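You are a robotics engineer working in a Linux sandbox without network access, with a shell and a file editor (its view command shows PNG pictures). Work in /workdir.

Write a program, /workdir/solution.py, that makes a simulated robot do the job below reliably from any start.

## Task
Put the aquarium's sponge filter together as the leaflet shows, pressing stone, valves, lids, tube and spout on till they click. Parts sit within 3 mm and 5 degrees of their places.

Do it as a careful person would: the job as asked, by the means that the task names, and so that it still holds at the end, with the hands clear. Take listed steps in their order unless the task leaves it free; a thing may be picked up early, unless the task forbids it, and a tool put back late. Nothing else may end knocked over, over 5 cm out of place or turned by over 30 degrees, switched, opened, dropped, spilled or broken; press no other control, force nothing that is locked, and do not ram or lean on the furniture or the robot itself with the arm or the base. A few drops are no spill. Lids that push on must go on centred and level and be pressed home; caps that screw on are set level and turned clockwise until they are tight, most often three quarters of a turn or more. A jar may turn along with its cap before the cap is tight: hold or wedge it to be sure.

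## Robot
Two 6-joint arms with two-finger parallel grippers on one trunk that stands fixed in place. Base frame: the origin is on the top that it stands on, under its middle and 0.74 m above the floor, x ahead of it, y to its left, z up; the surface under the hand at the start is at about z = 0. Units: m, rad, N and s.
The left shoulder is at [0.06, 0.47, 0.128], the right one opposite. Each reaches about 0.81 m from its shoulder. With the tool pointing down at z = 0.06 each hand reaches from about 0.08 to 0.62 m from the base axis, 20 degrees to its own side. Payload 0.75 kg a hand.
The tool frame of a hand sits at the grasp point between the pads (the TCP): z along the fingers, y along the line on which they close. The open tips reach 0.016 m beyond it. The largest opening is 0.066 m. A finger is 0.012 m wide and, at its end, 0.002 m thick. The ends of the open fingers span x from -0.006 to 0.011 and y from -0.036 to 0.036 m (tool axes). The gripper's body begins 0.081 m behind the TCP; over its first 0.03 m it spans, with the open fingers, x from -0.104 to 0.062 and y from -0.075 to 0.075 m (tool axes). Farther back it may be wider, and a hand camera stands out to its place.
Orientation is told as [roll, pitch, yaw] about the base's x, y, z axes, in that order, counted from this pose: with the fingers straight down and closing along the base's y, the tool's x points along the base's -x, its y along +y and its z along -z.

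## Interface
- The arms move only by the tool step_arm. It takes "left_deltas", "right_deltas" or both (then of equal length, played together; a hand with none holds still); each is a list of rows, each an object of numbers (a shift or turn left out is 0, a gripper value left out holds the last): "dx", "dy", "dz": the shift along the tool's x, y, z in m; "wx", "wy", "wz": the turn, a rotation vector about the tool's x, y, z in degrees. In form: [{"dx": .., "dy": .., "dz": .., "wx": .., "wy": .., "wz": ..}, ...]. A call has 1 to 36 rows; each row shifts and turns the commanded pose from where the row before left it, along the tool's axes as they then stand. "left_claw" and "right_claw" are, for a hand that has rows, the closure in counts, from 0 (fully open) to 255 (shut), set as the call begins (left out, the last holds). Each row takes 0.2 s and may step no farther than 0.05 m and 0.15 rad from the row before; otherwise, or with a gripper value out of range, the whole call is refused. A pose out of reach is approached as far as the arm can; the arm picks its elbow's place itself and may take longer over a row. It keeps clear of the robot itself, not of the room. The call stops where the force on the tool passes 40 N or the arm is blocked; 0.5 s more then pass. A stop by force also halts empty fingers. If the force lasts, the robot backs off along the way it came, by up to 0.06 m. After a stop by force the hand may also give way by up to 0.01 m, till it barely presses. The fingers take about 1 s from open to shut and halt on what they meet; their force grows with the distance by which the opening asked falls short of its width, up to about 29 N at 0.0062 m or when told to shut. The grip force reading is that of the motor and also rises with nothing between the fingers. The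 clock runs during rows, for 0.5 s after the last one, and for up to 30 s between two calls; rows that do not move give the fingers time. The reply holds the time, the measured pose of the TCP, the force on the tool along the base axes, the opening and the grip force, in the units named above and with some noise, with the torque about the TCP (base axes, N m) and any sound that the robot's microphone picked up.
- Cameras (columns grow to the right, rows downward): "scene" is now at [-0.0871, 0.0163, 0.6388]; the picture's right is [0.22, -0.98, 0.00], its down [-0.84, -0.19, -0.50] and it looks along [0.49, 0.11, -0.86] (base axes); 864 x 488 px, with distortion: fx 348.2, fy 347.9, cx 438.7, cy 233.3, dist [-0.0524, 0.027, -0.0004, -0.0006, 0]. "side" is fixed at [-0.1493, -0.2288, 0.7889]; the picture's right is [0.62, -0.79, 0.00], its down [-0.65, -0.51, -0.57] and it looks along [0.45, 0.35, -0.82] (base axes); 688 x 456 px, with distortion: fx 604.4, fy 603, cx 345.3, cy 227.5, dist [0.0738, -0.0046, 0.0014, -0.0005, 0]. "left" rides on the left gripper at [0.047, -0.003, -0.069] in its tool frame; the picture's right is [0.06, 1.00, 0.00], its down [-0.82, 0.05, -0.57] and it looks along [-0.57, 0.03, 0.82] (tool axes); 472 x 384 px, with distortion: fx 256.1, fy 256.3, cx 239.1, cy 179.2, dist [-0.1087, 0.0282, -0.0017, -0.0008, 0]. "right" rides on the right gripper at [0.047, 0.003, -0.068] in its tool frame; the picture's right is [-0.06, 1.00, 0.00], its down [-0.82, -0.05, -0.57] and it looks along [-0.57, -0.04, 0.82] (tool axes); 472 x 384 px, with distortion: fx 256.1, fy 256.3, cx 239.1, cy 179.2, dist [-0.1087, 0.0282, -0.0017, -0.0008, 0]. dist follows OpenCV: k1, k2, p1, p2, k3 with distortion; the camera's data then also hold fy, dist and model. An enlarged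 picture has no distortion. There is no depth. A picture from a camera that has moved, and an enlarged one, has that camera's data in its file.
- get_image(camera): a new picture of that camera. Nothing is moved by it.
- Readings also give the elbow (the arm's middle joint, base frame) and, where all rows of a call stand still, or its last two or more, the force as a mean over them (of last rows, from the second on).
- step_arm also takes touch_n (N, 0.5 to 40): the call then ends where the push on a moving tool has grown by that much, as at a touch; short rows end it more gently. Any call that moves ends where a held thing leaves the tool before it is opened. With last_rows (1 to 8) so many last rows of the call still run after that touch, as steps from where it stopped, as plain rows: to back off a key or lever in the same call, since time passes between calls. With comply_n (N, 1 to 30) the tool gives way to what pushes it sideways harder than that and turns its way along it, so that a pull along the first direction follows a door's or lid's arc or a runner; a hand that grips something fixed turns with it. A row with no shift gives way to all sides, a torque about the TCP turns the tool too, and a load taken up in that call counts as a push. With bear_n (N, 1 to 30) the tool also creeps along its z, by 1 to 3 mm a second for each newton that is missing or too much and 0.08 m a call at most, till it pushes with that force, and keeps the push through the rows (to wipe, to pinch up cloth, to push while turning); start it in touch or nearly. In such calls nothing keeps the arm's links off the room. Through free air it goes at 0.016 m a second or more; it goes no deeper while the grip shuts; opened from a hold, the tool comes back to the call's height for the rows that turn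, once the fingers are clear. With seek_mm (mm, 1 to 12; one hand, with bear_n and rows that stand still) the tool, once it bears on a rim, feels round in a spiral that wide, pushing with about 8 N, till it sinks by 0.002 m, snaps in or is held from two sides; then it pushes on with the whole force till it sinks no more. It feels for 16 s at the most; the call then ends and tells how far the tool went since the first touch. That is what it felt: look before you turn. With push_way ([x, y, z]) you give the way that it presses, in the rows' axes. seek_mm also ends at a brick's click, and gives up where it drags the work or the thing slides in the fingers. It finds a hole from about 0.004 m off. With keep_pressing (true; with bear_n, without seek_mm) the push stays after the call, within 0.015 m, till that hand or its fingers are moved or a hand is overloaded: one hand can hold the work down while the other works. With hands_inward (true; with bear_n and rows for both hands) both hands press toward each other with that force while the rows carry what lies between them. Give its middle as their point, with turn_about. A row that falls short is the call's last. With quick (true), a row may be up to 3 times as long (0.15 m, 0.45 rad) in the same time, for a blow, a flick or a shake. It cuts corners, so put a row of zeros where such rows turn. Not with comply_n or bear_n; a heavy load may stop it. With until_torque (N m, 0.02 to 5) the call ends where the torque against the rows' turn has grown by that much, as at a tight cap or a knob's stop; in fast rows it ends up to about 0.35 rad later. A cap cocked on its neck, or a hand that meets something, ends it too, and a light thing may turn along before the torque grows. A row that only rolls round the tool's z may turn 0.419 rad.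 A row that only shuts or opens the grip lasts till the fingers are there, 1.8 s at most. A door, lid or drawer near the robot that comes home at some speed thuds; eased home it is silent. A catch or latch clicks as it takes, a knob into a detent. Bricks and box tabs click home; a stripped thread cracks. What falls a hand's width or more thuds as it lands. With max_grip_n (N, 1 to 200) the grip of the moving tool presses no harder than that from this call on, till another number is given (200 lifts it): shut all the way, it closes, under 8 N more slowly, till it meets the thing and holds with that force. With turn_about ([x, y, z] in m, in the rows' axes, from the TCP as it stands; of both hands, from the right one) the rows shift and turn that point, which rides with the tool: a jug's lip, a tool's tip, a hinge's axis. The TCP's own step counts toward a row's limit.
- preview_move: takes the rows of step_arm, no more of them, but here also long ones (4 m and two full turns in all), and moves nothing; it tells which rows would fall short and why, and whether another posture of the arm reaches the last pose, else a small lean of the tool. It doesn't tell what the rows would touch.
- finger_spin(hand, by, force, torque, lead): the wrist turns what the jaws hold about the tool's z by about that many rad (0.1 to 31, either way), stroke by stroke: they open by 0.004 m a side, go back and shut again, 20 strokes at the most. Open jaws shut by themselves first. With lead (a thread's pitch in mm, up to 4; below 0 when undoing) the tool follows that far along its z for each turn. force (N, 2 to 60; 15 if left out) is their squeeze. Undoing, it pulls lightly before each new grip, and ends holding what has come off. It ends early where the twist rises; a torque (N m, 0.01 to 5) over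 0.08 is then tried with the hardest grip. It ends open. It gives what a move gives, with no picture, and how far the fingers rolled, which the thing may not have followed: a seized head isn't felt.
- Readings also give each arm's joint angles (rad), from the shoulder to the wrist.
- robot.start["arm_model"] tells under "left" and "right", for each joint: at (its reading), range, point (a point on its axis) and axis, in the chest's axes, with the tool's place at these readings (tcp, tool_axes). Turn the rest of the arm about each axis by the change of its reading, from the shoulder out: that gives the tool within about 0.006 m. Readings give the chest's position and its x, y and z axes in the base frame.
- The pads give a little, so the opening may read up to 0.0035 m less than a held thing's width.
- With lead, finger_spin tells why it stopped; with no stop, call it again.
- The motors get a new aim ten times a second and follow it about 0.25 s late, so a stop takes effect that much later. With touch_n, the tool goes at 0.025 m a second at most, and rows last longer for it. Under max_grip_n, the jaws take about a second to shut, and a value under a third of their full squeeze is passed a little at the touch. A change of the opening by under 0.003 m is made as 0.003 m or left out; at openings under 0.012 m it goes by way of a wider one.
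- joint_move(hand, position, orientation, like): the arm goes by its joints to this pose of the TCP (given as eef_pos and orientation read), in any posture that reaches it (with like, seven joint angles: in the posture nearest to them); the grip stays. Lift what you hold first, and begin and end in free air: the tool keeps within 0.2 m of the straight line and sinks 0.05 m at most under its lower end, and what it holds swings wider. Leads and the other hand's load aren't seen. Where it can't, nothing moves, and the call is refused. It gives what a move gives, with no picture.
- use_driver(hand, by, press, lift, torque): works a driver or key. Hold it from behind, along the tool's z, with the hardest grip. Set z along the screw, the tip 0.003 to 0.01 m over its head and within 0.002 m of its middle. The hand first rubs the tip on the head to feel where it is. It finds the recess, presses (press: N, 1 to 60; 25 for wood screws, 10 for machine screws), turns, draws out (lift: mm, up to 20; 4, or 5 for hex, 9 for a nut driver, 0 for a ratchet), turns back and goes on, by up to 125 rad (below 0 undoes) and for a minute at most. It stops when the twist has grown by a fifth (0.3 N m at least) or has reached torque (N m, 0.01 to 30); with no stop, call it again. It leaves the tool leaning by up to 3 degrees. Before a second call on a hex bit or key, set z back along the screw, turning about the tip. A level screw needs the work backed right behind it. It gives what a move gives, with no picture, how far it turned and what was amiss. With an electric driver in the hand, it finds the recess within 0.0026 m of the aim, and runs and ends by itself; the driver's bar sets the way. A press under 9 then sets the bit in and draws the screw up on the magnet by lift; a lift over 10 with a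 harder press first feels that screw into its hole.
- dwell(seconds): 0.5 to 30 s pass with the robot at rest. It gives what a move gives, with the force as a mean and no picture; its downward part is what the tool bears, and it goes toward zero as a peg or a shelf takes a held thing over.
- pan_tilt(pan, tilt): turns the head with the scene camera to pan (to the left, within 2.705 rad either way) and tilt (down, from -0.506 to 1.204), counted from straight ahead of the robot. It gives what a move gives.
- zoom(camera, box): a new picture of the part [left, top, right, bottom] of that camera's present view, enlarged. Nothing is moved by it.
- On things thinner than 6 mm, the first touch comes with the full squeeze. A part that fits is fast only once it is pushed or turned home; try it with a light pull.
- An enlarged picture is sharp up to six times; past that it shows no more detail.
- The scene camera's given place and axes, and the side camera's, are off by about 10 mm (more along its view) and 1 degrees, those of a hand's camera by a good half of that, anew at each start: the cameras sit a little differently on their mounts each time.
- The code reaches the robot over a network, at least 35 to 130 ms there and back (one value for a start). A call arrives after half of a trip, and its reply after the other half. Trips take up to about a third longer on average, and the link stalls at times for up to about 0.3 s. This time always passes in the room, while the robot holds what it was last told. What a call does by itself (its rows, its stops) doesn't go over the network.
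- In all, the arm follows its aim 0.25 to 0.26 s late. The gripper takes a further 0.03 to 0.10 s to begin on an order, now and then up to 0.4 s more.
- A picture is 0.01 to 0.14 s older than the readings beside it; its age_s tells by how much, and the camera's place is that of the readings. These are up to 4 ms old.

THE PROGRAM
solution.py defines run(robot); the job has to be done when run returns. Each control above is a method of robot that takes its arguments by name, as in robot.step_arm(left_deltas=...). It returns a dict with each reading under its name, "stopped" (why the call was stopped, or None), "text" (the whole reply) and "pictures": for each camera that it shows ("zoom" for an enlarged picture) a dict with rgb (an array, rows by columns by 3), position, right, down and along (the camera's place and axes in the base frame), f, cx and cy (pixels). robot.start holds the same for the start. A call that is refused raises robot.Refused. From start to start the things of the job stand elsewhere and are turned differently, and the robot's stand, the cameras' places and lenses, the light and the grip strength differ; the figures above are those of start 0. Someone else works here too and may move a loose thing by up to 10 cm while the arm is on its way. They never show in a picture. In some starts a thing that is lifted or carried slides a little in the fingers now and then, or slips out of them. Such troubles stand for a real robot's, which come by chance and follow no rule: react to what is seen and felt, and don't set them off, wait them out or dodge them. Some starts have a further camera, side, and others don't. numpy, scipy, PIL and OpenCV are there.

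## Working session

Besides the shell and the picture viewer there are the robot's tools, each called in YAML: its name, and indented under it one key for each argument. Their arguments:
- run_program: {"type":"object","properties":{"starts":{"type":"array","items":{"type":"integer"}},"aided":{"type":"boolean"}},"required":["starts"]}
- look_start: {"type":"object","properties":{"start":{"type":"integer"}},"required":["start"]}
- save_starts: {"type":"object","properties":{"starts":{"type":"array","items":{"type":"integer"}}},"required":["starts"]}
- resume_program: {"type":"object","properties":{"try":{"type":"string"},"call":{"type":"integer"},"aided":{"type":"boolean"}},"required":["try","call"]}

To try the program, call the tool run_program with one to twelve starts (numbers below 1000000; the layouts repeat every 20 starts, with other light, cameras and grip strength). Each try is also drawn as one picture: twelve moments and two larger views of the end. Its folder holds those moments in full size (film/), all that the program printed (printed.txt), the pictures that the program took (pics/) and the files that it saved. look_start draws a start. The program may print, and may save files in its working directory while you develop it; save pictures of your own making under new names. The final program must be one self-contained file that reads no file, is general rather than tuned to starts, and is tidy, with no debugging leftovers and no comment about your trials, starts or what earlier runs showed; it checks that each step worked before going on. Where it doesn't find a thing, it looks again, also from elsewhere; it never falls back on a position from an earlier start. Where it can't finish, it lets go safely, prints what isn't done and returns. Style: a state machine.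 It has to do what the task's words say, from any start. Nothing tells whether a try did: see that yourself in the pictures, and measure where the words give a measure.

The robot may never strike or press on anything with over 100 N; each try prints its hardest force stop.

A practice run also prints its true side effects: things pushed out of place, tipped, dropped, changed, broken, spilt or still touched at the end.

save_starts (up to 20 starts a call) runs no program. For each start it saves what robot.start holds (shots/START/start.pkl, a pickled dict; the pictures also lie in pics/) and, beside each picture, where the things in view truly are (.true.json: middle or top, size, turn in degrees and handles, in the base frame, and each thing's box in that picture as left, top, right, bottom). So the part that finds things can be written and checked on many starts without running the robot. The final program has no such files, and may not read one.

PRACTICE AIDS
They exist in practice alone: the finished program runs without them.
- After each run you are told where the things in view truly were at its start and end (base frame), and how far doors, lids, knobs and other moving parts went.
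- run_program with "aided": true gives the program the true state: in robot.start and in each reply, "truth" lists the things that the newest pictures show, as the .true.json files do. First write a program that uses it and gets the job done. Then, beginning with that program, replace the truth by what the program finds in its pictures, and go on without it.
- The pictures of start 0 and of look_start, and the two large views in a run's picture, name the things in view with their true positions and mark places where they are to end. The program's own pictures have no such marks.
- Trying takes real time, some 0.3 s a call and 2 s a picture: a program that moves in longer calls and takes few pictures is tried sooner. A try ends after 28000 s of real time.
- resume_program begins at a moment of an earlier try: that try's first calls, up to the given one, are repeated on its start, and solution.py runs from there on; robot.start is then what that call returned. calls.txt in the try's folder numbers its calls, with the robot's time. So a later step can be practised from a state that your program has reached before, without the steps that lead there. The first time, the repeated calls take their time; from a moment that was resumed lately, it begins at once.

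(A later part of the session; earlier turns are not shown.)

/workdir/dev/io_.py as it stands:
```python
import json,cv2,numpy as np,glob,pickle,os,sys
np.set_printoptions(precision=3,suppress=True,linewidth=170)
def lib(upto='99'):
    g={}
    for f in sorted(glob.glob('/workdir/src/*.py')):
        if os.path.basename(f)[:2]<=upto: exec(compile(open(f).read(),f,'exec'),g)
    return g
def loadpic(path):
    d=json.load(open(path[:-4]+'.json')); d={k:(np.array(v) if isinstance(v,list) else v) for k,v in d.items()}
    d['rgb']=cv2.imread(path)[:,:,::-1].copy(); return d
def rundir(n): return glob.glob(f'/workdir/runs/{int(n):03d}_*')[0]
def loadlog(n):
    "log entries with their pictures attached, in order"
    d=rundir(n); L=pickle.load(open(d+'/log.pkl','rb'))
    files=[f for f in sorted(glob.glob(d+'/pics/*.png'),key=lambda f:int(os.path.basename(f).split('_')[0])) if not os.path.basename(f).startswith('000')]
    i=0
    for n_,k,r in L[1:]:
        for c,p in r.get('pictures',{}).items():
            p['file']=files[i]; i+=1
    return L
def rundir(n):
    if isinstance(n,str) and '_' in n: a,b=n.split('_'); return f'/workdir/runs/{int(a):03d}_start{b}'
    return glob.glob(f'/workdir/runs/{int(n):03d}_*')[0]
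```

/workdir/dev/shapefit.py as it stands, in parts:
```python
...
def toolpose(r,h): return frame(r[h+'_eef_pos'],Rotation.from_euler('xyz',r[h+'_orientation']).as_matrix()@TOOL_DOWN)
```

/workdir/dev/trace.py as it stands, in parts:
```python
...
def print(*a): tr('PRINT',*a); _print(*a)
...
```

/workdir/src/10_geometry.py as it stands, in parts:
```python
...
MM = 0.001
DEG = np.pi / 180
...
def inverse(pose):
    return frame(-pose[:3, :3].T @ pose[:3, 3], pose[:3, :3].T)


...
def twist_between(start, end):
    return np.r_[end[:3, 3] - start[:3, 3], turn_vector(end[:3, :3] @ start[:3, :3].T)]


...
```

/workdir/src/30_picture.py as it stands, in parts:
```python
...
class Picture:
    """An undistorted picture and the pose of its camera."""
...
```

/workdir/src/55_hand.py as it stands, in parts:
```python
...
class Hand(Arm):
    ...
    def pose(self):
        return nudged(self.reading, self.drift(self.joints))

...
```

```bash
cd /workdir; cut -c1-190 runs/012_start0/trace.txt | head -150
```

```text
== prepare air stone t=0 call=0
== survey air stone t=0 call=2
== choose air stone t=0 call=3
   plan left take -45/0 (-0.2) leave -60 (-2.9) spot None
== fetch air stone t=0 call=3
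   travel -> None (1) tip [ 323.79 -518.9   258.73] F [-6.5  3.2 -6. ] gap 65.9  
   spread -> None (1) tip [334.05  98.67 196.97] F [-2.9  5.1 -2.6] gap 35.9  
   travel -> None (2) tip [236.18 416.5   61.53] F [1.9 1.3 4.6] gap 35.9  
     obs0 air stone      n=121 sup=0.76 sur= 4.8 d=[  6.2  14.8   1.4   5.9  -2.4  -3.2] ok=True
     obs1 air stone      n=120 sup=0.79 sur= 0.6 d=[ -0.1   0.1  -0.9  -0.0  -0.2   1.2] ok=True
   settle -> True (1) tip [238.99 418.11  39.42] F [ 3.1 -1.6 -1.9] gap 35.9  
     obs2 air stone      n=121 sup=0.82 sur= 0.8 d=[ -0.3  -0.3  -0.6  -0.0  -0.1   0.0] ok=True
   settle -> True (4) tip [240.63 419.5   18.18] F [ 1.5  1.6 -3.3] gap 35.9  
     obs3 air stone      n= 72 sup=0.84 sur= 0.5 d=[  0.3  -0.2  -0.6   0.2  -0.1  -0.0] ok=True
   pick -> None (16) at [-34.28 315.98  -3.76] tilt 0.4 T(240,416,b23,tilt0,yaw-89) F [ 0.6  2.7 -6. ] gap 12.9  
== thread air stone t=26 call=20
   travel -> None (1) at [-1.49  2.53 22.16] tilt 1.3 T(220,109,b52,tilt1,yaw-105) F [-1.3  4.   2.1] gap 12.9  
     obs4 foot           n=482 sup=0.69 sur= 5.0 d=[ -0.9  -6.3  -5.0   0.8   0.0  -2.0] ok=True
     obs5 air stone      n= 72 sup=0.88 sur= 0.3 d=[ -0.0   0.1  -0.0   0.2   0.1   0.0] ok=True
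   regard -> None (2) at [-1.77  9.97 26.59] tilt 0.8 T(220,109,b52,tilt1,yaw-105) F [-1.3  4.   2.1] gap 12.9  
     obs6 foot           n=378 sup=0.67 sur= 1.4 d=[  0.5  -0.4   0.0   0.1   0.1  -0.1] ok=True
     obs7 air stone      n= 72 sup=0.89 sur= 0.1 d=[ -0.0   0.0  -0.0   0.1   0.0  -0.0] ok=True
   regard -> None (2) at [-0.96  1.09  9.34] tilt 0.8 T(219,100,b34,tilt1,yaw-105) F [-3.1  9.  -0.2] gap 12.9  
   settle -> True (8) at [ 0.46 -0.46 12.03] tilt 0.3 T(221,99,b37,tilt1,yaw-106) F [-1.5  2.7  1.2] gap 12.9  
   tap -> False (2) at [ 0.54 -0.71  9.08] tilt 0.2 T(221,98,b34,tilt1,yaw-106) F [-0.1  1.9  4.8] gap 12.9  
     obs8 foot           n=389 sup=0.67 sur= 0.5 d=[ -0.1   0.2   0.1   0.0   0.0   0.0] ok=True
     obs9 air stone      n= 72 sup=0.89 sur= 0.0 d=[  0.0   0.0  -0.0   0.1   0.0  -0.0] ok=True
   regard -> None (2) at [ 1.   -0.57  9.02] tilt 0.2 T(221,98,b34,tilt1,yaw-106) F [-0.1  1.9  4.8] gap 12.9  
   settle -> True (1) at [ 0.12 -0.71 11.62] tilt 0.2 T(221,98,b37,tilt1,yaw-106) F [ 2.1 -6.2 -4.7] gap 12.9  
   tap -> False (2) at [-0.11 -0.58  9.16] tilt 0.2 T(220,99,b34,tilt0,yaw-106) F [-0.9  0.6  1.2] gap 12.9  
     obs10 foot           n=384 sup=0.67 sur= 0.2 d=[  0.0   0.1  -0.1   0.0  -0.0   0.0] ok=True
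     obs11 air stone      n= 72 sup=0.89 sur= 0.0 d=[  0.0   0.0  -0.0   0.1   0.0  -0.0] ok=True
   regard -> None (2) at [ 0.15 -0.54  9.02] tilt 0.1 T(220,99,b34,tilt0,yaw-106) F [-0.9  0.6  1.2] gap 12.9  
   settle -> True (11) at [ 0.11  0.26 10.84] tilt 0.5 T(221,99,b36,tilt1,yaw-105) F [ 2.3 -5.2 -1.5] gap 12.9  
   tap -> True (4) at [-1.05  1.02  2.44] tilt 1.3 T(220,100,b27,tilt1,yaw-105) F [-2.4  6.9  2.9] gap 12.9  
== press air stone t=69 call=60
   bear(0.5) -> True (1) at [-0.75  0.12  2.17] tilt 0.4 T(220,99,b27,tilt0,yaw-105) F [ 0.3 -4.7 12.2] gap 12.9  
   bear(0.5) -> True (1) at [-0.77  0.1   2.14] tilt 0.1 T(220,99,b27,tilt1,yaw-105) F [ 0.  -4.5 12.3] gap 12.9  
   bear(4) -> True (1) at [-0.9   0.28  2.13] tilt 0.1 T(220,100,b27,tilt1,yaw-105) F [ 2.3 -5.2 10.2] gap 12.9  
   bear(8) -> True (1) at [-0.87  0.51  2.14] tilt 0.1 T(220,100,b27,tilt1,yaw-105) F [ 2.3 -5.5 13.8] gap 12.9  
   !! left ['heard: snap'] None
   bear(12) -> True (1) at [-1.09  0.64  1.25] tilt 0.1 T(220,100,b26,tilt1,yaw-105) F [ 2.6 -6.  15.8] gap 12.9 ['heard: snap'] 
   bear(0) -> True (1) at [-0.97  0.69  1.14] tilt 0.1 T(220,100,b26,tilt0,yaw-105) F [ 1.2 -0.3  0.5] gap 12.9  
   spread -> None (1) at [-1.3   0.58  1.07] tilt 0.1 T(220,100,b26,tilt0,yaw-105) F [ 1.9 -1.1 -0.5] gap 23.7  
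== check air stone t=78 call=68
     obs12 foot           n=449 sup=0.65 sur= 0.7 d=[ -0.3  -0.2  -0.2   0.0  -0.0   0.0] ok=True
     obs13 air stone      n=120 sup=0.79 sur= 2.6 d=[ -0.4   1.0   2.1  -0.2   0.1  -0.0] ok=True
== choose air valve t=78 call=70
   plan left take 0/0 (-0.1) leave 80 (-3.4) spot None
== fetch air valve t=78 call=70
   spread -> None (1) tip [217.94  99.5   61.5 ] F [ 0.7 -1.1 -4.5] gap 34.8  
   travel -> None (1) tip [237.47 353.58  66.53] F [ 0.3 -1.3  2.9] gap 34.8  
     obs14 air valve      n=196 sup=0.72 sur= 1.1 d=[ -0.1   1.7   0.1   0.7  -0.1   0.2] ok=True
     obs15 air valve      n=196 sup=0.77 sur= 0.4 d=[ -0.3   0.1   0.3  -0.1  -0.1  -0.3] ok=True
   settle -> True (0) tip [238.38 356.46  42.54] F [ 2.4 -0.2  3.7] gap 34.8  
     obs16 air valve      n=192 sup=0.77 sur= 0.3 d=[  0.4  -0.1  -0.1  -0.1  -0.1  -0.1] ok=True
   settle -> True (3) tip [238.93 355.53  11.95] F [1.1 1.2 0.9] gap 34.8  
     obs17 air valve      n=140 sup=0.73 sur= 0.2 d=[ -0.3   0.0   0.1  -0.1   0.3   0.5] ok=True
   pick -> None (13) at [-26.04 291.89   1.98] tilt 0.4 T(237,355,b26,tilt0,yaw-89) F [-0.9 -2.  -5.4] gap 12.2  
== thread air valve t=93 call=83
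   travel -> None (2) at [-0.32 -1.49 26.8 ] tilt 0.5 T(214,65,b50,tilt2,yaw-10) F [-0.1 -1.5  4.1] gap 12.2  
     obs18 foot           n=318 sup=0.55 sur= 2.2 d=[ -1.3  -1.8  -1.3   0.1   0.6   0.0] ok=True
     obs18 foot           n=318 sup=0.55 sur= 1.4 d=[ -1.3  -1.8  -1.2   0.1   0.6   0.1] ok=True
     obs19 air valve      n=141 sup=0.72 sur= 0.4 d=[ -0.0  -0.2   0.3  -0.2   0.0  -0.1] ok=True
   regard -> None (2) at [-0.27 -0.73 27.59] tilt 1.0 T(214,65,b50,tilt2,yaw-10) F [-0.1 -1.5  4.1] gap 12.2  
     obs20 foot           n=245 sup=0.54 sur= 0.5 d=[  0.1   0.3   0.2   0.0   0.1  -0.0] ok=True
     obs20 foot           n=245 sup=0.54 sur= 0.2 d=[  0.1   0.3   0.2   0.0   0.1  -0.0] ok=True
     obs21 air valve      n=142 sup=0.75 sur= 0.3 d=[ -0.0  -0.1   0.2  -0.1   0.0   0.0] ok=True
   regard -> None (2) at [-1.22 -0.38 11.23] tilt 0.7 T(213,66,b33,tilt1,yaw-10) F [-1.2 -0.9  3.4] gap 12.2  
   settle -> True (6) at [ 0.47 -0.59 12.99] tilt 1.2 T(214,65,b35,tilt1,yaw-10) F [ 0.8 -2.3  2.7] gap 12.2  
   tap -> False (2) at [0.59 0.87 9.61] tilt 0.9 T(214,66,b32,tilt1,yaw-10) F [ 1.  -3.6  3.5] gap 12.2  
     obs22 foot           n=232 sup=0.54 sur= 0.1 d=[ -0.1  -0.0  -0.0   0.0   0.0  -0.0] ok=True
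     obs22 foot           n=232 sup=0.54 sur= 0.0 d=[ -0.1   0.0  -0.0   0.1   0.0  -0.0] ok=True
     obs23 air valve      n=142 sup=0.74 sur= 0.2 d=[ -0.0  -0.1   0.2  -0.1   0.0   0.0] ok=True
   regard -> None (2) at [ 0.27 -0.2   9.45] tilt 1.0 T(214,66,b32,tilt1,yaw-10) F [ 1.  -3.6  3.5] gap 12.2  
   settle -> True (5) at [-0.23 -0.3  10.69] tilt 0.4 T(214,65,b33,tilt1,yaw-10) F [ 2.2 -4.5 -2. ] gap 12.2  
   tap -> True (2) at [ 0.08 -0.52  3.65] tilt 0.3 T(214,65,b25,tilt1,yaw-10) F [-2.4  8.3 -0.8] gap 12.2  
== press air valve t=123 call=108
   bear(0.5) -> True (1) at [ 0.53 -1.31  3.35] tilt 0.1 T(214,64,b25,tilt1,yaw-10) F [ 0.4 -2.1 10.5] gap 12.2  
   bear(0.5) -> True (1) at [ 0.63 -1.29  3.35] tilt 0.1 T(214,64,b25,tilt1,yaw-10) F [ 1.3 -2.6 10.3] gap 12.2  
   bear(4) -> True (1) at [ 0.5  -1.11  3.35] tilt 0.1 T(214,64,b25,tilt1,yaw-10) F [-0.2  1.   8.3] gap 12.2  
   bear(8) -> True (1) at [ 0.5  -1.11  3.35] tilt 0.1 T(214,64,b25,tilt1,yaw-10) F [ 1.6 -5.3 13.3] gap 12.2  
   !! left ['heard: snap'] None
   bear(12) -> True (1) at [ 0.4  -0.88  2.27] tilt 0.1 T(214,64,b24,tilt1,yaw-10) F [ 1.1 -4.1 13.4] gap 12.2 ['heard: snap'] 
   bear(0) -> True (1) at [ 0.4  -0.88  2.17] tilt 0.1 T(214,65,b24,tilt1,yaw-10) F [ 0.5 -3.6 -0.9] gap 12.2  
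   spread -> None (1) at [ 0.21 -0.91  2.16] tilt 0.1 T(214,65,b24,tilt0,yaw-10) F [ 0.1 -3.1 -1.1] gap 23.3  
== check air valve t=133 call=116
     obs24 foot           n=443 sup=0.56 sur= 1.8 d=[ -0.2  -0.6  -0.1  -0.3   0.0   0.2] ok=True
     obs24 foot           n=442 sup=0.56 sur= 0.8 d=[ -0.2  -0.7  -0.1  -0.3   0.0   0.2] ok=True
     obs25 air valve      n=196 sup=0.81 sur= 3.8 d=[ -0.4  -1.2   2.6  -0.1   0.1   0.2] ok=True
== choose check valve t=133 call=118
   plan left take -90/0 (-0.2) leave -60 (-2.7) spot None
== fetch check valve t=133 call=118
   spread -> None (1) tip [213.22  60.73  66.76] F [-0.6  1.  -5. ] gap 35.2  
   travel -> None (2) tip [239.63 295.15  69.14] F [-0.4 -1.3  3.6] gap 35.2  
     obs26 check valve    n=202 sup=0.86 sur= 2.1 d=[  1.8   1.2   1.3  -0.5  -0.6  -0.0] ok=True
     obs27 check valve    n=201 sup=0.88 sur= 0.8 d=[  0.2  -0.1   0.3  -0.4  -0.1   0.0] ok=True
   settle -> True (2) tip [240.24 295.19  44.38] F [-3.6  2.3  0. ] gap 35.2  
     obs28 check valve    n=200 sup=0.78 sur= 1.1 d=[  0.3  -0.7  -0.6  -0.2  -0.0   0.0] ok=True
   settle -> True (2) tip [241.67 295.21  11.8 ] F [0.9 1.  3.3] gap 35.2  
     obs29 check valve    n=127 sup=0.77 sur= 0.2 d=[ -0.0   0.0  -0.4  -0.4  -0.0   0.0] ok=True
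   pick -> None (15) at [-13.62 231.56 -25.29] tilt 0.6 T(240,293,b26,tilt0,yaw-90) F [-1.   0.2 -5.5] gap 12.2  
== thread check valve t=155 call=133
   travel -> None (1) at [-2.74  4.33 25.35] tilt 0.4 T(213,70,b75,tilt0,yaw-60) F [-2.5 10.3 -2.1] gap 12.2  
     obs30 foot           n=482 sup=0.64 sur= 0.5 d=[  0.7   0.6  -0.9   0.0  -0.1  -0.0] ok=True
     obs31 air valve      n=150 sup=0.67 sur= 1.8 d=[ -0.1   0.3   1.0   0.0   0.2   0.1] ok=True
     obs32 check valve    n=127 sup=0.82 sur= 0.1 d=[ -0.0   0.0  -0.0   0.1   0.0   0.0] ok=True
   regard -> None (3) at [-2.25  2.97 25.83] tilt 0.2 T(213,70,b75,tilt0,yaw-60) F [-2.5 10.3 -2.1] gap 12.2  
     obs33 foot           n=467 sup=0.61 sur= 0.4 d=[ -0.1  -0.1  -0.4  -0.0  -0.0   0.0] ok=True
     obs34 air valve      n=152 sup=0.73 sur= 1.2 d=[ -0.2   0.2   0.7  -0.0   0.1  -0.1] ok=True
     obs35 check valve    n=127 sup=0.82 sur= 0.0 d=[ -0.0   0.0  -0.0   0.0   0.0   0.0] ok=True
   regard -> None (3) at [ 0.53 -1.79 13.73] tilt 0.3 T(215,65,b63,tilt0,yaw-59) F [ 1.1 -0.9  4.7] gap 12.2  
   settle -> False (14) at [ 0.23 -1.1  11.18] tilt 0.3 T(215,66,b61,tilt0,yaw-59) F [ 2.3 -9.3 -2.1] gap 12.2  
   tap -> False (4) at [-0.59  0.65  3.94] tilt 1.1 T(215,67,b53,tilt1,yaw-59) F [-0.5 -1.4  2.6] gap 12.2  
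     obs36 foot           n=441 sup=0.61 sur= 0.4 d=[  0.2   0.2  -0.1   0.0  -0.1  -0.0] ok=True
     obs37 air valve      n= 85 sup=0.70 sur= 0.5 d=[  0.1   0.1   0.1  -0.0   0.1   0.0] ok=True
     obs38 check valve    n=127 sup=0.83 sur= 0.0 d=[  0.0   0.0  -0.0   0.0  -0.0  -0.0] ok=True
   regard -> None (3) at [-0.33  0.7   4.16] tilt 1.1 T(215,67,b53,tilt1,yaw-59) F [-0.5 -1.4  2.6] gap 12.2  
   settle -> True (1) at [ 0.02 -0.55  6.02] tilt 0.3 T(215,67,b56,tilt0,yaw-59) F [  3.3 -10.8  -0.6] gap 12.2  
   tap -> True (1) at [-0.29 -0.01  3.1 ] tilt 0.5 T(215,67,b53,tilt1,yaw-59) F [-0.4  2.8  2.6] gap 12.2  
== press check valve t=186 call=165
   bear(0.5) -> True (1) at [-0.14 -0.3   2.  ] tilt 0.4 T(215,67,b51,tilt0,yaw-59) F [ 1.  -6.5  8.9] gap 12.2  
   bear(0.5) -> True (1) at [-0.07 -0.42  1.99] tilt 0.4 T(215,67,b51,tilt0,yaw-59) F [-0.8 -0.2  9.8] gap 12.2  
   bear(0.5) -> True (1) at [-0.07 -0.42  1.99] tilt 0.4 T(215,67,b51,tilt0,yaw-59) F [-0.2 -0.6  9. ] gap 12.2  
   bear(4) -> True (1) at [-0.27 -0.12  2.  ] tilt 0.4 T(215,67,b51,tilt0,yaw-59) F [-1.2  0.8  6.2] gap 12.2  
   bear(8) -> True (1) at [-0.26 -0.14  1.98] tilt 0.2 T(215,67,b51,tilt0,yaw-59) F [ 0.1 -2.  11.1] gap 12.2  
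   !! left ['heard: snap'] None
   bear(12) -> True (1) at [-0.78  0.07  1.17] tilt 0.2 T(215,67,b50,tilt0,yaw-59) F [ 1.5 -5.6 16.9] gap 12.2 ['heard: snap'] 
   bear(0) -> True (1) at [-0.78 -0.    1.12] tilt 0.3 T(215,67,b50,tilt0,yaw-59) F [ 1.8 -3.4  0.1] gap 12.2  
   spread -> None (1) at [-0.97 -0.13  1.12] tilt 0.3 T(215,67,b50,tilt0,yaw-59) F [ 0.8 -0.9 -1.2] gap 23.3  
== check check valve t=197 call=174
     obs39 foot           n=497 sup=0.62 sur= 0.5 d=[ -0.2  -0.1  -0.4  -0.0  -0.0   0.1] ok=True
     obs40 check valve    n=202 sup=0.85 sur= 3.7 d=[ -0.3   0.9   2.8  -0.1  -0.2  -0.0] ok=True
== choose ceramic block t=197 call=176
   plan left take -45/0 (-0.0) leave -45 (-7.8) spot None
== fetch ceramic block t=197 call=176
   spread -> None (1) tip [212.44  65.21  96.02] F [ 1.3 -3.7 -3.8] gap 61.4  
   travel -> None (1) tip [374.74 175.26  66.89] F [ 0.9 -0.9  4.3] gap 61.4  
     obs41 ceramic block  n=194 sup=0.73 sur= 1.8 d=[ -1.3  -2.6   1.9  -0.1  -0.0  -0.1] ok=True
     obs42 ceramic block  n=193 sup=0.77 sur= 1.3 d=[  0.3  -0.3   0.7   0.0  -0.1  -0.1] ok=True
   settle -> True (0) tip [373.83 173.16  40.74] F [ 1.6 -1.   3.8] gap 61.4  
     obs43 ceramic block  n=194 sup=0.83 sur= 0.1 d=[ -0.2  -0.0   0.1  -0.0  -0.1   0.0] ok=True
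   settle -> True (4) tip [372.39 173.51  28.35] F [-0.2  0.2 -2.6] gap 61.4  
     obs44 ceramic block  n=178 sup=0.87 sur= 0.9 d=[ -0.3   0.3   0.9   0.0   0.2  -0.0] ok=True
   pick -> None (14) at [189.71 103.09   6.64] tilt 0.4 T(373,176,b18,tilt0,yaw22) F [ 0.3  0.6 -6.2] gap 38.1  
== thread ceramic block t=214 call=190
   travel -> None (1) at [ 0.58  2.72 44.97] tilt 1.3 T(167,111,b58,tilt1,yaw21) F [ 0.  -0.8  3.4] gap 38.1  
     obs45 foot           n=320 sup=0.68 sur= 3.8 d=[  0.6   0.0  -2.4   0.5  -0.2   0.1] ok=True
     obs46 ceramic block  n=179 sup=0.85 sur= 0.5 d=[ -0.1   0.1   0.3   0.0   0.1  -0.0] ok=True
   regard -> None (2) at [ 0.53  3.   47.97] tilt 1.1 T(167,111,b58,tilt1,yaw21) F [ 0.  -0.8  3.4] gap 38.1  
```

```bash
cd /workdir; cut -c1-170 runs/012_start0/trace.txt | tail -n +151 | grep -v "obs.*ok=True" | head -120
```

```text
   regard -> None (2) at [-2.66  1.24 29.13] tilt 0.3 T(164,110,b39,tilt1,yaw21) F [ 0.  -1.5  4. ] gap 38.1  
   settle -> True (12) at [ 0.15 -0.07 30.15] tilt 0.4 T(167,108,b41,tilt1,yaw21) F [-1.2  4.7 -3.8] gap 38.1  
   tap -> True (4) at [-0.86  2.13 19.41] tilt 1.3 T(166,110,b29,tilt2,yaw21) F [-1.4  7.6  0.3] gap 38.1  
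== press ceramic block t=238 call=212
   bear(0.5) -> True (1) at [-1.7   1.31 10.87] tilt 0.3 T(165,109,b21,tilt1,yaw21) F [ 0.8 -4.5  2. ] gap 38.1  
   bear(0.5) -> True (1) at [-1.62  1.31  8.73] tilt 0.1 T(165,110,b19,tilt1,yaw21) F [ 1.8 -1.9  3.5] gap 38.1  
   bear(0.5) -> True (1) at [-1.63  1.28  7.04] tilt 0.3 T(166,110,b17,tilt1,yaw21) F [ 0.2 -1.5  4. ] gap 38.1  
   bear(0.5) -> True (1) at [-1.5   1.42  4.86] tilt 0.1 T(166,110,b15,tilt1,yaw21) F [ 1.3 -1.1  3.7] gap 38.1  
   bear(0.5) -> True (1) at [-1.21  1.61  2.17] tilt 0.0 T(166,110,b12,tilt1,yaw21) F [0.5 0.7 2.6] gap 38.1  
   bear(0.5) -> True (1) at [-1.17  1.52  1.67] tilt 0.0 T(166,110,b12,tilt1,yaw21) F [ 1.  -0.8  8.5] gap 38.1  
   bear(0.5) -> True (1) at [-1.15  1.42  1.68] tilt 0.0 T(166,110,b12,tilt1,yaw21) F [ 0.6 -3.3  9.3] gap 38.1  
   bear(3) -> True (1) at [-1.14  1.32  1.68] tilt 0.0 T(166,109,b12,tilt1,yaw21) F [-0.6  1.5  3.1] gap 38.1  
   bear(6) -> True (1) at [-1.15  1.42  1.68] tilt 0.0 T(166,109,b12,tilt1,yaw21) F [ 0.5 -3.9  9.8] gap 38.1  
   bear(0) -> True (1) at [-1.17  0.94  1.79] tilt 0.2 T(166,109,b12,tilt1,yaw21) F [ 0.  -0.7 -0.8] gap 38.1  
   spread -> None (1) at [-1.16  0.84  1.9 ] tilt 0.2 T(166,109,b12,tilt0,yaw21) F [-0.6 -0.5  0.1] gap 48.8  
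== check ceramic block t=252 call=224
== choose ceramic block t=252 call=226
   plan left take -105/35 (-2.7) leave -60 (-1.9) spot [370.  90.   0.]
== fetch ceramic block t=252 call=226
   spread -> None (1) tip [164.54 105.19  58.95] F [ 1.1 -5.5 -3.3] gap 61.1  
   travel -> None (2) tip [306.38 -30.61  69.36] F [ 1.1 -1.   3.2] gap 61.1  
   settle -> True (0) tip [305.5  -32.93  47.24] F [ 1.6 -2.1  3.6] gap 61.1  
   settle -> True (2) tip [304.55 -32.4   32.91] F [ 1.3 -0.7  1.5] gap 61.1  
   pick -> None (13) tip [303.48 -31.07  46.31] F [ 0.7  0.7 -7.1] gap 38.5  
== relay ceramic block t=279 call=239
   travel -> None (1) tip [371.32  84.23  53.33] F [-0.1 -2.   3.3] gap 38.5  
   settle -> True (2) tip [371.72  85.76  39.86] F [ 0.7 -1.3  3.6] gap 38.5  
   bear(0.5) -> True (1) tip [371.33  86.4   32.87] F [0.2 1.2 2.1] gap 38.5  
   bear(0.5) -> True (1) tip [371.09  85.18  31.73] F [-1.1 -1.   6.4] gap 38.5  
   bear(0.5) -> True (1) tip [371.34  84.96  31.77] F [-0.2 -0.2  7.6] gap 38.5  
   bear(0.5) -> True (1) tip [371.47  84.92  31.73] F [0.1 0.  6. ] gap 38.5  
   bear(0) -> True (1) tip [370.81  84.26  31.97] F [ 1.5 -4.9 -1.5] gap 38.5  
   spread -> None (1) tip [372.09  84.49  32.44] F [ 5.2 -4.2 -1.2] gap 48.5  
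== choose ceramic block t=294 call=251
   plan left take -60/0 (-0.0) leave -30 (-7.8) spot None
== fetch ceramic block t=294 call=251
   spread -> None (1) tip [370.02  83.94  44.45] F [-0.5  0.3 -6.4] gap 60.7  
   travel -> None (1) tip [368.13  89.17  66.71] F [-7.8 10.8 -0.8] gap 60.7  
   settle -> True (0) tip [370.65  87.58  41.93] F [ 2.5 -3.5  2.8] gap 60.7  
   settle -> True (0) tip [369.8   87.68  28.43] F [ 2.  -0.9  3.2] gap 60.7  
   pick -> None (10) at [93.14 17.27  5.43] tilt 0.6 T(370,90,b17,tilt1,yaw-41) F [ 1.5 -0.3 -6. ] gap 38.5  
== thread ceramic block t=306 call=261
   travel -> None (1) at [ 0.73  0.86 47.68] tilt 0.4 T(276,90,b60,tilt1,yaw-11) F [  6.2 -10.5  -0.7] gap 38.5  
   regard -> None (2) at [ 2.81 -0.01 49.76] tilt 1.0 T(276,90,b60,tilt1,yaw-11) F [  6.2 -10.5  -0.7] gap 38.5  
   regard -> None (2) at [ 0.03  1.13 35.55] tilt 0.9 T(274,91,b46,tilt1,yaw-11) F [ 1.5 -0.7  4.2] gap 38.5  
   settle -> True (3) at [ 0.6   0.06 30.27] tilt 0.4 T(274,90,b41,tilt0,yaw-11) F [-4.   9.8 -1.1] gap 38.5  
   tap -> True (2) at [ 0.4   0.08 16.94] tilt 0.7 T(274,90,b27,tilt1,yaw-11) F [-1.   3.2  1.2] gap 38.5  
== press ceramic block t=317 call=272
   bear(0.5) -> True (1) at [ 0.03 -0.09  6.83] tilt 0.4 T(273,90,b17,tilt1,yaw-11) F [ 0.  -0.5  3.4] gap 38.5  
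   bear(0.5) -> True (1) at [-0.1   0.4   1.93] tilt 0.4 T(273,91,b12,tilt1,yaw-11) F [-0.1 -1.   8.8] gap 38.5  
   bear(0.5) -> True (1) at [0.13 0.27 1.9 ] tilt 0.3 T(273,90,b12,tilt1,yaw-11) F [ 0.1  0.  15. ] gap 38.5  
   bear(0.5) -> True (1) at [ 0.35 -0.01  1.9 ] tilt 0.2 T(274,90,b12,tilt1,yaw-11) F [-0.2  0.  14.4] gap 38.5  
   bear(3) -> True (1) at [ 0.36 -0.22  1.9 ] tilt 0.1 T(274,90,b12,tilt0,yaw-11) F [ 2.  -3.7 11.3] gap 38.5  
   bear(6) -> True (1) at [ 0.38 -0.32  1.6 ] tilt 0.1 T(274,90,b12,tilt0,yaw-11) F [ 1.4 -1.  14.7] gap 38.5  
   bear(0) -> True (1) at [ 0.4  -0.42  1.6 ] tilt 0.1 T(274,90,b12,tilt0,yaw-11) F [-3.7  8.1  2.1] gap 38.5  
   spread -> None (1) at [ 0.73 -0.17  1.15] tilt 0.3 T(274,90,b12,tilt0,yaw-11) F [-2.   6.4  0.1] gap 48.5  
== check ceramic block t=327 call=281
== choose strainer lid t=327 call=283
   plan left take -15/0 (-0.0) leave -75 (-0.1) spot None
== fetch strainer lid t=327 call=283
   spread -> None (1) tip [272.07  90.26  51.97] F [ 0.4 -0.9 -5.6] gap 37.7  
   travel -> None (1) tip [307.29 408.51 127.53] F [ 6.4 -3.5  1.7] gap 37.7  
   settle -> True (0) tip [306.57 412.98 103.75] F [1.5 0.7 3.9] gap 37.7  
   settle -> True (2) tip [308.24 414.1   30.64] F [-0.8  0.8  0.9] gap 37.7  
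   pick -> None (12) at [ 87.79 326.87  -5.92] tilt 0.6 T(312,413,b25,tilt1,yaw-90) F [-1.   0.3 -6.5] gap 14.4  
== thread strainer lid t=344 call=295
   travel -> None (1) at [ 3.03  3.12 29.23] tilt 1.6 T(169,110,b60,tilt1,yaw-150) F [0.  0.6 2.5] gap 14.4  
   regard -> None (2) at [ 2.58  3.48 30.83] tilt 1.6 T(169,110,b60,tilt1,yaw-150) F [0.  0.6 2.5] gap 14.4  
   regard -> None (2) at [-0.48  0.41 16.  ] tilt 1.0 T(167,108,b45,tilt1,yaw-150) F [-0.1 -1.4  2.7] gap 14.4  
   settle -> True (3) at [-0.17  0.08 21.36] tilt 0.2 T(168,108,b51,tilt0,yaw-150) F [ 1.9 -6.7 -3.5] gap 14.4  
   regard -> None (2) at [-0.45  0.28 13.71] tilt 0.3 T(167,109,b43,tilt1,yaw-149) F [ 0.2 -1.6  4.4] gap 14.4  
   settle -> True (1) at [-0.08 -1.05 11.3 ] tilt 0.3 T(167,108,b40,tilt1,yaw-150) F [-1.4  1.9  2.3] gap 14.4  
   tap -> False (1) at [ 0.15 -0.86  9.54] tilt 0.2 T(168,107,b38,tilt2,yaw-149) F [-1.6  6.   6.1] gap 14.4  
   regard -> None (2) at [-0.14 -0.05 11.05] tilt 0.8 T(168,107,b38,tilt2,yaw-149) F [-1.6  6.   6.1] gap 14.4  
   settle -> True (1) at [ 0.79 -0.09 13.46] tilt 0.6 T(169,107,b41,tilt2,yaw-149) F [ 3.8 -9.  -2.4] gap 14.4  
   tap -> False (2) at [-0.27  1.04 10.91] tilt 0.4 T(168,107,b38,tilt2,yaw-149) F [ 1.2 -3.   3.1] gap 14.4  
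   regard -> None (2) at [ 0.07  1.17 10.78] tilt 0.4 T(168,107,b38,tilt2,yaw-149) F [ 1.2 -3.   3.1] gap 14.4  
   settle -> True (6) at [ 0.84 -0.51 12.63] tilt 0.9 T(168,106,b40,tilt2,yaw-149) F [ 1.3 -3.7 -0.2] gap 14.4  
   tap -> False (1) at [ 0.79 -0.76 11.76] tilt 0.9 T(168,106,b39,tilt2,yaw-149) F [ 0.  -2.7  8.1] gap 14.4  
   regard -> None (2) at [ 1.43 -0.73 11.63] tilt 0.9 T(168,106,b39,tilt2,yaw-149) F [ 0.  -2.7  8.1] gap 14.4  
   settle -> True (2) at [ 0.52 -0.13 13.75] tilt 0.7 T(168,106,b41,tilt2,yaw-150) F [-0.6  6.4 -3.1] gap 14.4  
   tap -> False (2) at [-0.38 -0.68 10.51] tilt 0.5 T(167,106,b37,tilt3,yaw-150) F [-1.1  5.4  3. ] gap 14.4  
   regard -> None (2) at [ 0.17 -0.63 10.54] tilt 0.4 T(167,106,b37,tilt3,yaw-150) F [-1.1  5.4  3. ] gap 14.4  
   settle -> True (8) at [-0.17 -0.3  13.1 ] tilt 0.3 T(168,106,b40,tilt2,yaw-149) F [-0.9  4.3  0.7] gap 14.4  
   tap -> False (2) at [-0.35 -0.23 10.64] tilt 0.1 T(168,106,b37,tilt3,yaw-149) F [-1.   1.   3.5] gap 14.4  
   regard -> None (2) at [ 0.34 -0.28 10.69] tilt 0.1 T(168,106,b37,tilt3,yaw-149) F [-1.   1.   3.5] gap 14.4  
   settle -> True (3) at [-0.83 -0.28 11.97] tilt 0.1 T(167,106,b39,tilt2,yaw-150) F [-1.5  3.   0.6] gap 14.4  
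   tap -> False (3) at [-1.69  0.65  4.06] tilt 0.9 T(167,106,b30,tilt4,yaw-150) F [-0.6  5.2  4.7] gap 14.4  
   regard -> None (2) at [-1.05  0.95  4.23] tilt 0.9 T(167,106,b30,tilt4,yaw-150) F [-0.6  5.2  4.7] gap 14.4  
   settle -> True (3) at [-0.8  -0.37  6.26] tilt 0.4 T(167,106,b33,tilt3,yaw-149) F [ 2.2 -5.6  1. ] gap 14.4  
   tap -> False (2) at [-1.54  0.1   4.04] tilt 0.1 T(167,106,b30,tilt3,yaw-150) F [0.3 3.2 3.4] gap 14.4  
   regard -> None (2) at [-0.92  0.99  3.76] tilt 0.2 T(167,106,b30,tilt3,yaw-150) F [0.3 3.2 3.4] gap 14.4  
   settle -> True (2) at [-0.73 -0.45  6.12] tilt 0.6 T(167,105,b33,tilt3,yaw-149) F [0.7 3.4 4.8] gap 14.4  
   tap -> False (1) at [-0.61 -0.74  4.64] tilt 0.6 T(167,104,b30,tilt6,yaw-149) F [0.  3.3 4.4] gap 14.4  
   regard -> None (2) at [ 2.98 -6.2   3.69] tilt 5.6 T(167,104,b30,tilt6,yaw-149) F [0.  3.3 4.4] gap 14.4  
   settle -> True (4) at [-0.98 -0.87  6.31] tilt 0.8 T(165,108,b35,tilt2,yaw-149) F [-0.7  2.6  1.2] gap 14.4  
   tap -> True (1) at [-1.01 -0.12  2.96] tilt 0.4 T(165,109,b32,tilt1,yaw-149) F [1.8 2.5 1.4] gap 14.4  
== press strainer lid t=422 call=376
   bear(0.5) -> True (1) at [-1.31 -0.06  1.9 ] tilt 0.3 T(165,109,b31,tilt1,yaw-149) F [ 3.5 -5.5  8.6] gap 14.4  
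   bear(0.5) -> True (1) at [-1.26 -0.12  1.8 ] tilt 0.3 T(165,109,b31,tilt1,yaw-149) F [ 2.2 -5.9 11. ] gap 14.4  
   bear(0.5) -> True (1) at [-1.23 -0.18  1.73] tilt 0.2 T(165,110,b31,tilt1,yaw-149) F [ 1.6 -1.3  9. ] gap 14.4  
   bear(4) -> True (1) at [-1.2   0.05  1.76] tilt 0.1 T(165,109,b31,tilt1,yaw-149) F [ 2.3 -4.6  8.9] gap 14.4  
   bear(8) -> True (1) at [-1.22  0.15  1.67] tilt 0.1 T(165,110,b31,tilt1,yaw-149) F [ 3.4 -3.  12.5] gap 14.4  
   bear(12) -> True (1) at [-1.35  0.45  1.51] tilt 0.3 T(165,110,b30,tilt1,yaw-149) F [ 2.1 -0.2 14.4] gap 14.4  
   !! left ['heard: snap'] None
   bear(16) -> True (1) at [-0.68  0.25  0.72] tilt 0.3 T(166,109,b30,tilt0,yaw-149) F [ 4.  -6.7 20.2] gap 14.4 ['heard: snap'] 
   bear(0) -> True (1) at [-1.65  1.54  0.46] tilt 0.8 T(166,111,b30,tilt0,yaw-149) F [ 1.1  0.1 -3.9] gap 14.4  
   spread -> None (1) at [-4.17  3.34  0.67] tilt 1.4 T(165,111,b30,tilt0,yaw-149) F [-0.1  4.8 -0.9] gap 25.5  
== check strainer lid t=435 call=386
== choose strainer lid t=435 call=388
   plan right take 60/0 (-0.0) leave 90 (-0.1) spot [120. -70.   0.]
== fetch strainer lid t=435 call=388
   travel -> None (2) tip [258.31 655.87 258.97] F [-5.  -4.8 -5.9] gap 25.5  
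   spread -> None (1) tip [ 326.1  -518.99  259.9 ] F [-0.4  1.3  0.2] gap 38.1  
   travel -> None (1) tip [ 320.66 -147.25  125.87] F [0.1 2.3 3.5] gap 38.1  
   settle -> True (0) tip [ 318.59 -147.11  103.08] F [6.2 8.1 1.5] gap 38.1  
   settle -> True (2) tip [ 319.07 -146.17   31.54] F [-4.4 -6.2 -1.9] gap 38.1  
   pick -> None (12) tip [ 317.12 -148.17   47.95] F [ 0.6 -1.5 -5.8] gap 14.4  
== relay strainer lid t=461 call=402
PRINT Setback: the right arm finds no free way
```

```bash
cd /workdir/dev; cat > an3.py <<'E'
from shapefit import *
L=loadlog(sys.argv[1]); 
mount=inverse(toolpose(L[0][2],'left'))@Picture(dict(L[0][2]['pictures']['left'],rgb=np.zeros((4,4,3),np.uint8))).pose
c=0; last=None
a,b=int(sys.argv[2]),int(sys.argv[3])
for n,k,r in L[1:]:
    if not r: continue
    c+=1
    if n=='step_arm': P=toolpose(r,'left'); q=np.array(r['left_joint angles'])[[0,1,3,4,5,6]]
    elif n=='zoom' and k['camera']=='left': P=Picture(dict(r['pictures']['zoom'],rgb=np.zeros((4,4,3),np.uint8))).pose@inverse(mount); q=None
    else: continue
    if a<=c<=b: 
        d=twist_between(last,P)
        print(c,n[:4],r.get('t'),len(k.get('left_deltas',[])),'d',np.round(d[:3]/MM,2),np.round(d[3:]/DEG,2),q)
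    last=P
E
python3 an3.py 12_0 36 60; python3 an3.py 12_0 92 108
```

```text
36 step 44.6 3 d [0.  0.  0.1] [0. 0. 0.] [ 1.215  0.297  1.749 -0.133  1.084  0.164]
37 zoom None 0 d [ 0.46  0.23 -0.03] [ 0.05  0.05 -0.01] None
38 zoom None 0 d [0. 0. 0.] [0. 0. 0.] None
39 step 46.2 3 d [-1.46  0.07  0.73] [-0.03  0.16  0.  ] [ 1.215  0.295  1.749 -0.127  1.086  0.164]
40 step 47.3 3 d [0.6 0.  1.9] [-0.1  -0.18  0.  ] [ 1.215  0.29   1.749 -0.129  1.087  0.164]
41 step 48.5 3 d [-0.1 -0.2 -2.1] [0.05 0.03 0.  ] [ 1.215  0.295  1.751 -0.129  1.082  0.164]
42 step 49.6 3 d [-0.1  0.3 -0.4] [ 0.1   0.05 -0.  ] [ 1.215  0.295  1.751 -0.129  1.084  0.164]
43 zoom None 0 d [ 0.32  0.1  -0.18] [-0.06  0.08  0.01] None
44 zoom None 0 d [-0.01  0.01 -0.01] [ 0.01  0.   -0.  ] None
45 step 51.2 3 d [-0.32 -0.91  4.98] [-0.62 -0.28 -0.13] [ 1.215  0.283  1.751 -0.129  1.082  0.162]
46 step 52.4 3 d [ 0.8  1.4 -0.8] [ 0.43 -0.23  0.42] [ 1.215  0.284  1.751 -0.134  1.087  0.173]
47 step 53.5 3 d [-0.3  0.6 -2.2] [0.26 0.13 0.06] [ 1.216  0.29   1.751 -0.134  1.089  0.173]
48 step 54.7 3 d [-0.2 -1.4 -0.2] [-0.36  0.08 -0.12] [ 1.216  0.291  1.751 -0.133  1.082  0.169]
49 step 55.8 3 d [-0.5 -0.1 -0.1] [ 0.08  0.1  -0.52] [ 1.216  0.29   1.752 -0.131  1.082  0.161]
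50 step 57.0 3 d [0.6 2.1 0. ] [ 0.64 -0.13 -0.1 ] [ 1.216  0.291  1.752 -0.136  1.091  0.161]
51 step 58.2 3 d [-0.5 -0.8  0.3] [-0.31  0.1   0.4 ] [ 1.216  0.29   1.752 -0.133  1.087  0.168]
52 step 59.4 3 d [ 0.  -1.  -0.4] [-0.2   0.03 -0.18] [ 1.216  0.29   1.752 -0.131  1.084  0.164]
53 step 60.5 3 d [0.  1.1 0.1] [ 0.15 -0.18  0.29] [ 1.216  0.29   1.752 -0.134  1.087  0.169]
54 step 61.7 3 d [-0.2 -1.1 -0.1] [-0.28  0.18 -0.01] [ 1.216  0.29   1.752 -0.131  1.082  0.168]
55 step 62.8 3 d [-0.7  1.7 -0.1] [ 0.49  0.18 -0.17] [ 1.216  0.29   1.752 -0.129  1.091  0.162]
56 step 64.0 3 d [ 1.2 -0.9  0.5] [-0.36 -0.43  0.18] [ 1.216  0.29   1.752 -0.136  1.084  0.169]
57 step 65.2 3 d [-0.1  0.7 -3.4] [0.56 0.15 0.  ] [ 1.216  0.297  1.752 -0.136  1.086  0.169]
58 step 66.3 3 d [-0.8  0.5 -1.5] [ 0.36  0.18 -0.  ] [ 1.216  0.302  1.751 -0.134  1.089  0.169]
59 step 67.5 3 d [ 0.3 -0.5 -1.8] [ 0.1   0.05 -0.  ] [ 1.216  0.307  1.751 -0.134  1.087  0.169]
60 step 68.6 3 d [-0.1 -0.3 -1.9] [0.26 0.13 0.  ] [ 1.216  0.312  1.749 -0.134  1.087  0.169]
92 step 105.7 3 d [-0.4  0.3  2. ] [ 0.01  0.06 -0.11] [ 1.251  0.382  1.648 -0.122  1.115  2.623]
93 step 106.9 3 d [ 0.9 -1.2  2.6] [-0.61 -0.32 -0.03] [ 1.251  0.377  1.648 -0.124  1.11   2.623]
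94 step 108.1 3 d [-0.2  0.5 -0.4] [-0.04  0.07  0.  ] [ 1.251  0.375  1.651 -0.124  1.107  2.623]
95 step 109.2 3 d [-0.5  0.7  1.6] [-0.22  0.06 -0.11] [ 1.25   0.37   1.656 -0.12   1.105  2.621]
96 step 110.4 3 d [ 0.  -0.7 -0.6] [-0.19 -0.07 -0.01] [ 1.25   0.37   1.658 -0.12   1.098  2.621]
97 step 111.5 3 d [ 0.4  1.4 -3.3] [0.33 0.15 0.07] [ 1.248  0.374  1.662 -0.12   1.096  2.618]
98 step 112.7 3 d [ 0.   0.  -0.1] [-0.11  0.03 -0.11] [ 1.248  0.374  1.662 -0.12   1.094  2.618]
99 zoom None 0 d [-0.61 -0.96 -0.15] [ 0.01 -0.12 -0.01] None
100 zoom None 0 d [-0.   -0.02 -0.11] [-0.02  0.   -0.  ] None
101 step 114.5 3 d [1.21 0.88 3.27] [-0.18 -0.13 -0.24] [ 1.248  0.367  1.663 -0.124  1.096  2.615]
102 step 115.7 3 d [-1.   3.7 -0.1] [0.82 0.67 0.56] [ 1.244  0.367  1.663 -0.112  1.114  2.615]
103 step 116.8 3 d [ 1.3 -4.3 -2.4] [-0.22  0.06  0.  ] [ 1.243  0.382  1.648 -0.112  1.112  2.613]
104 step 118.0 3 d [0.8 0.3 0.3] [ 0.21 -0.35 -0.13] [ 1.244  0.382  1.646 -0.12   1.114  2.616]
105 step 119.1 3 d [-2.5 -0.8  0. ] [-0.03 -0.11 -0.01] [ 1.251  0.382  1.646 -0.12   1.115  2.623]
106 step 120.3 3 d [-0.1  0.   0.2] [0. 0. 0.] [ 1.251  0.382  1.646 -0.12   1.115  2.623]
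107 step 121.4 3 d [ 0.2 -0.1 -4.3] [0.42 0.25 0.02] [ 1.251  0.393  1.646 -0.12   1.112  2.623]
108 step 122.6 3 d [ 0.1 -0.3 -2.8] [0.18 0.01 0.  ] [ 1.251  0.4    1.644 -0.12   1.11   2.623]
```

```bash
cd /workdir/dev; grep "obs.*strainer" ../runs/012_start0/trace.txt | cut -c1-130 | head -30
```

```text
     obs67 strainer lid   n=213 sup=0.75 sur= 4.2 d=[ -3.4   0.8   1.9   0.2  -0.7   0.1] ok=True
     obs68 strainer lid   n=214 sup=0.72 sur= 0.5 d=[  0.3  -0.0   0.5   0.0  -0.0   0.0] ok=True
     obs69 strainer lid   n=194 sup=0.68 sur= 1.6 d=[  0.4   0.8  -0.7  -0.2   0.0   0.1] ok=True
     obs70 strainer lid   n=164 sup=0.74 sur= 0.3 d=[  0.3  -0.0  -0.2   0.2   0.2   0.0] ok=True
     obs72 strainer lid   n=165 sup=0.65 sur= 0.2 d=[ -0.1  -0.0   0.0  -0.0   0.1   0.0] ok=True
     obs74 strainer lid   n=165 sup=0.63 sur= 0.2 d=[ -0.0   0.0   0.0  -0.0   0.1   0.0] ok=True
     obs76 strainer lid   n=165 sup=0.63 sur= 0.0 d=[ -0.0   0.0   0.0  -0.0   0.0   0.0] ok=True
     obs78 strainer lid   n=166 sup=0.38 sur= 4.5 d=[  0.1   0.3   0.3   0.0   0.1   0.0] ok=True
     obs78 strainer lid   n=165 sup=0.61 sur= 0.6 d=[ -0.5   1.1   1.7  -0.2   0.5  -0.1] ok=True
     obs80 strainer lid   n=165 sup=0.60 sur= 0.1 d=[ -0.0   0.1   0.1  -0.0  -0.0  -0.0] ok=True
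     obs80 strainer lid   n=166 sup=0.60 sur= 0.0 d=[ -0.0   0.1   0.1  -0.0  -0.0  -0.2] ok=True
     obs82 strainer lid   n=166 sup=0.60 sur= 0.1 d=[ -0.0   0.1   0.0   0.0  -0.0   0.1] ok=True
     obs82 strainer lid   n=166 sup=0.60 sur= 0.0 d=[ -0.0   0.1  -0.0  -0.0  -0.1  -0.1] ok=True
     obs84 strainer lid   n=166 sup=0.58 sur= 0.4 d=[ -0.1   0.1   0.1   0.1   0.0  -0.1] ok=True
     obs84 strainer lid   n=166 sup=0.59 sur= 0.0 d=[ -0.1   0.2   0.1   0.3   0.1  -0.2] ok=True
     obs86 strainer lid   n=166 sup=0.58 sur= 0.5 d=[ -0.0   0.1   0.0   0.0  -0.0  -0.1] ok=True
     obs86 strainer lid   n=166 sup=0.59 sur= 0.0 d=[ -0.0   0.2   0.0   0.1  -0.0  -0.2] ok=True
     obs88 strainer lid   n=166 sup=0.59 sur= 1.0 d=[ -0.1   0.2   0.1   0.0  -0.0  -0.1] ok=True
     obs88 strainer lid   n=166 sup=0.60 sur= 0.0 d=[ -0.1   0.3  -0.0   0.2  -0.0  -0.2] ok=True
     obs90 strainer lid   n=166 sup=0.56 sur= 2.0 d=[ -0.1   0.3   0.1   0.0  -0.0  -0.3] ok=True
     obs90 strainer lid   n=166 sup=0.60 sur= 0.1 d=[ -0.1   0.5  -0.3   0.2  -0.1  -0.1] ok=True
     obs92 strainer lid   n=167 sup=0.42 sur= 0.9 d=[ -0.1   0.3   0.2   0.1   0.0  -0.1] ok=True
     obs92 strainer lid   n=128 sup=0.62 sur= 6.1 d=[  2.1  -6.4  -0.8  -4.9  -1.5   1.1] ok=True
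     obs94 strainer lid   n=210 sup=0.73 sur= 3.4 d=[ -0.6   0.9   2.7  -0.1  -0.0   0.0] ok=True
     obs95 strainer lid   n=209 sup=0.78 sur= 2.4 d=[-11.9  -0.9   5.5   1.8   3.6  -1.0] ok=True
     obs96 strainer lid   n=214 sup=0.76 sur= 0.7 d=[  0.4   0.7  -0.4  -0.0   0.0  -0.6] ok=True
     obs97 strainer lid   n=194 sup=0.64 sur= 0.9 d=[  0.1   0.2  -1.1  -0.0   0.1  -0.1] ok=True
     obs98 strainer lid   n=161 sup=0.67 sur= 1.4 d=[  0.2   0.4  -1.1  -0.2   0.1   0.0] ok=True
```

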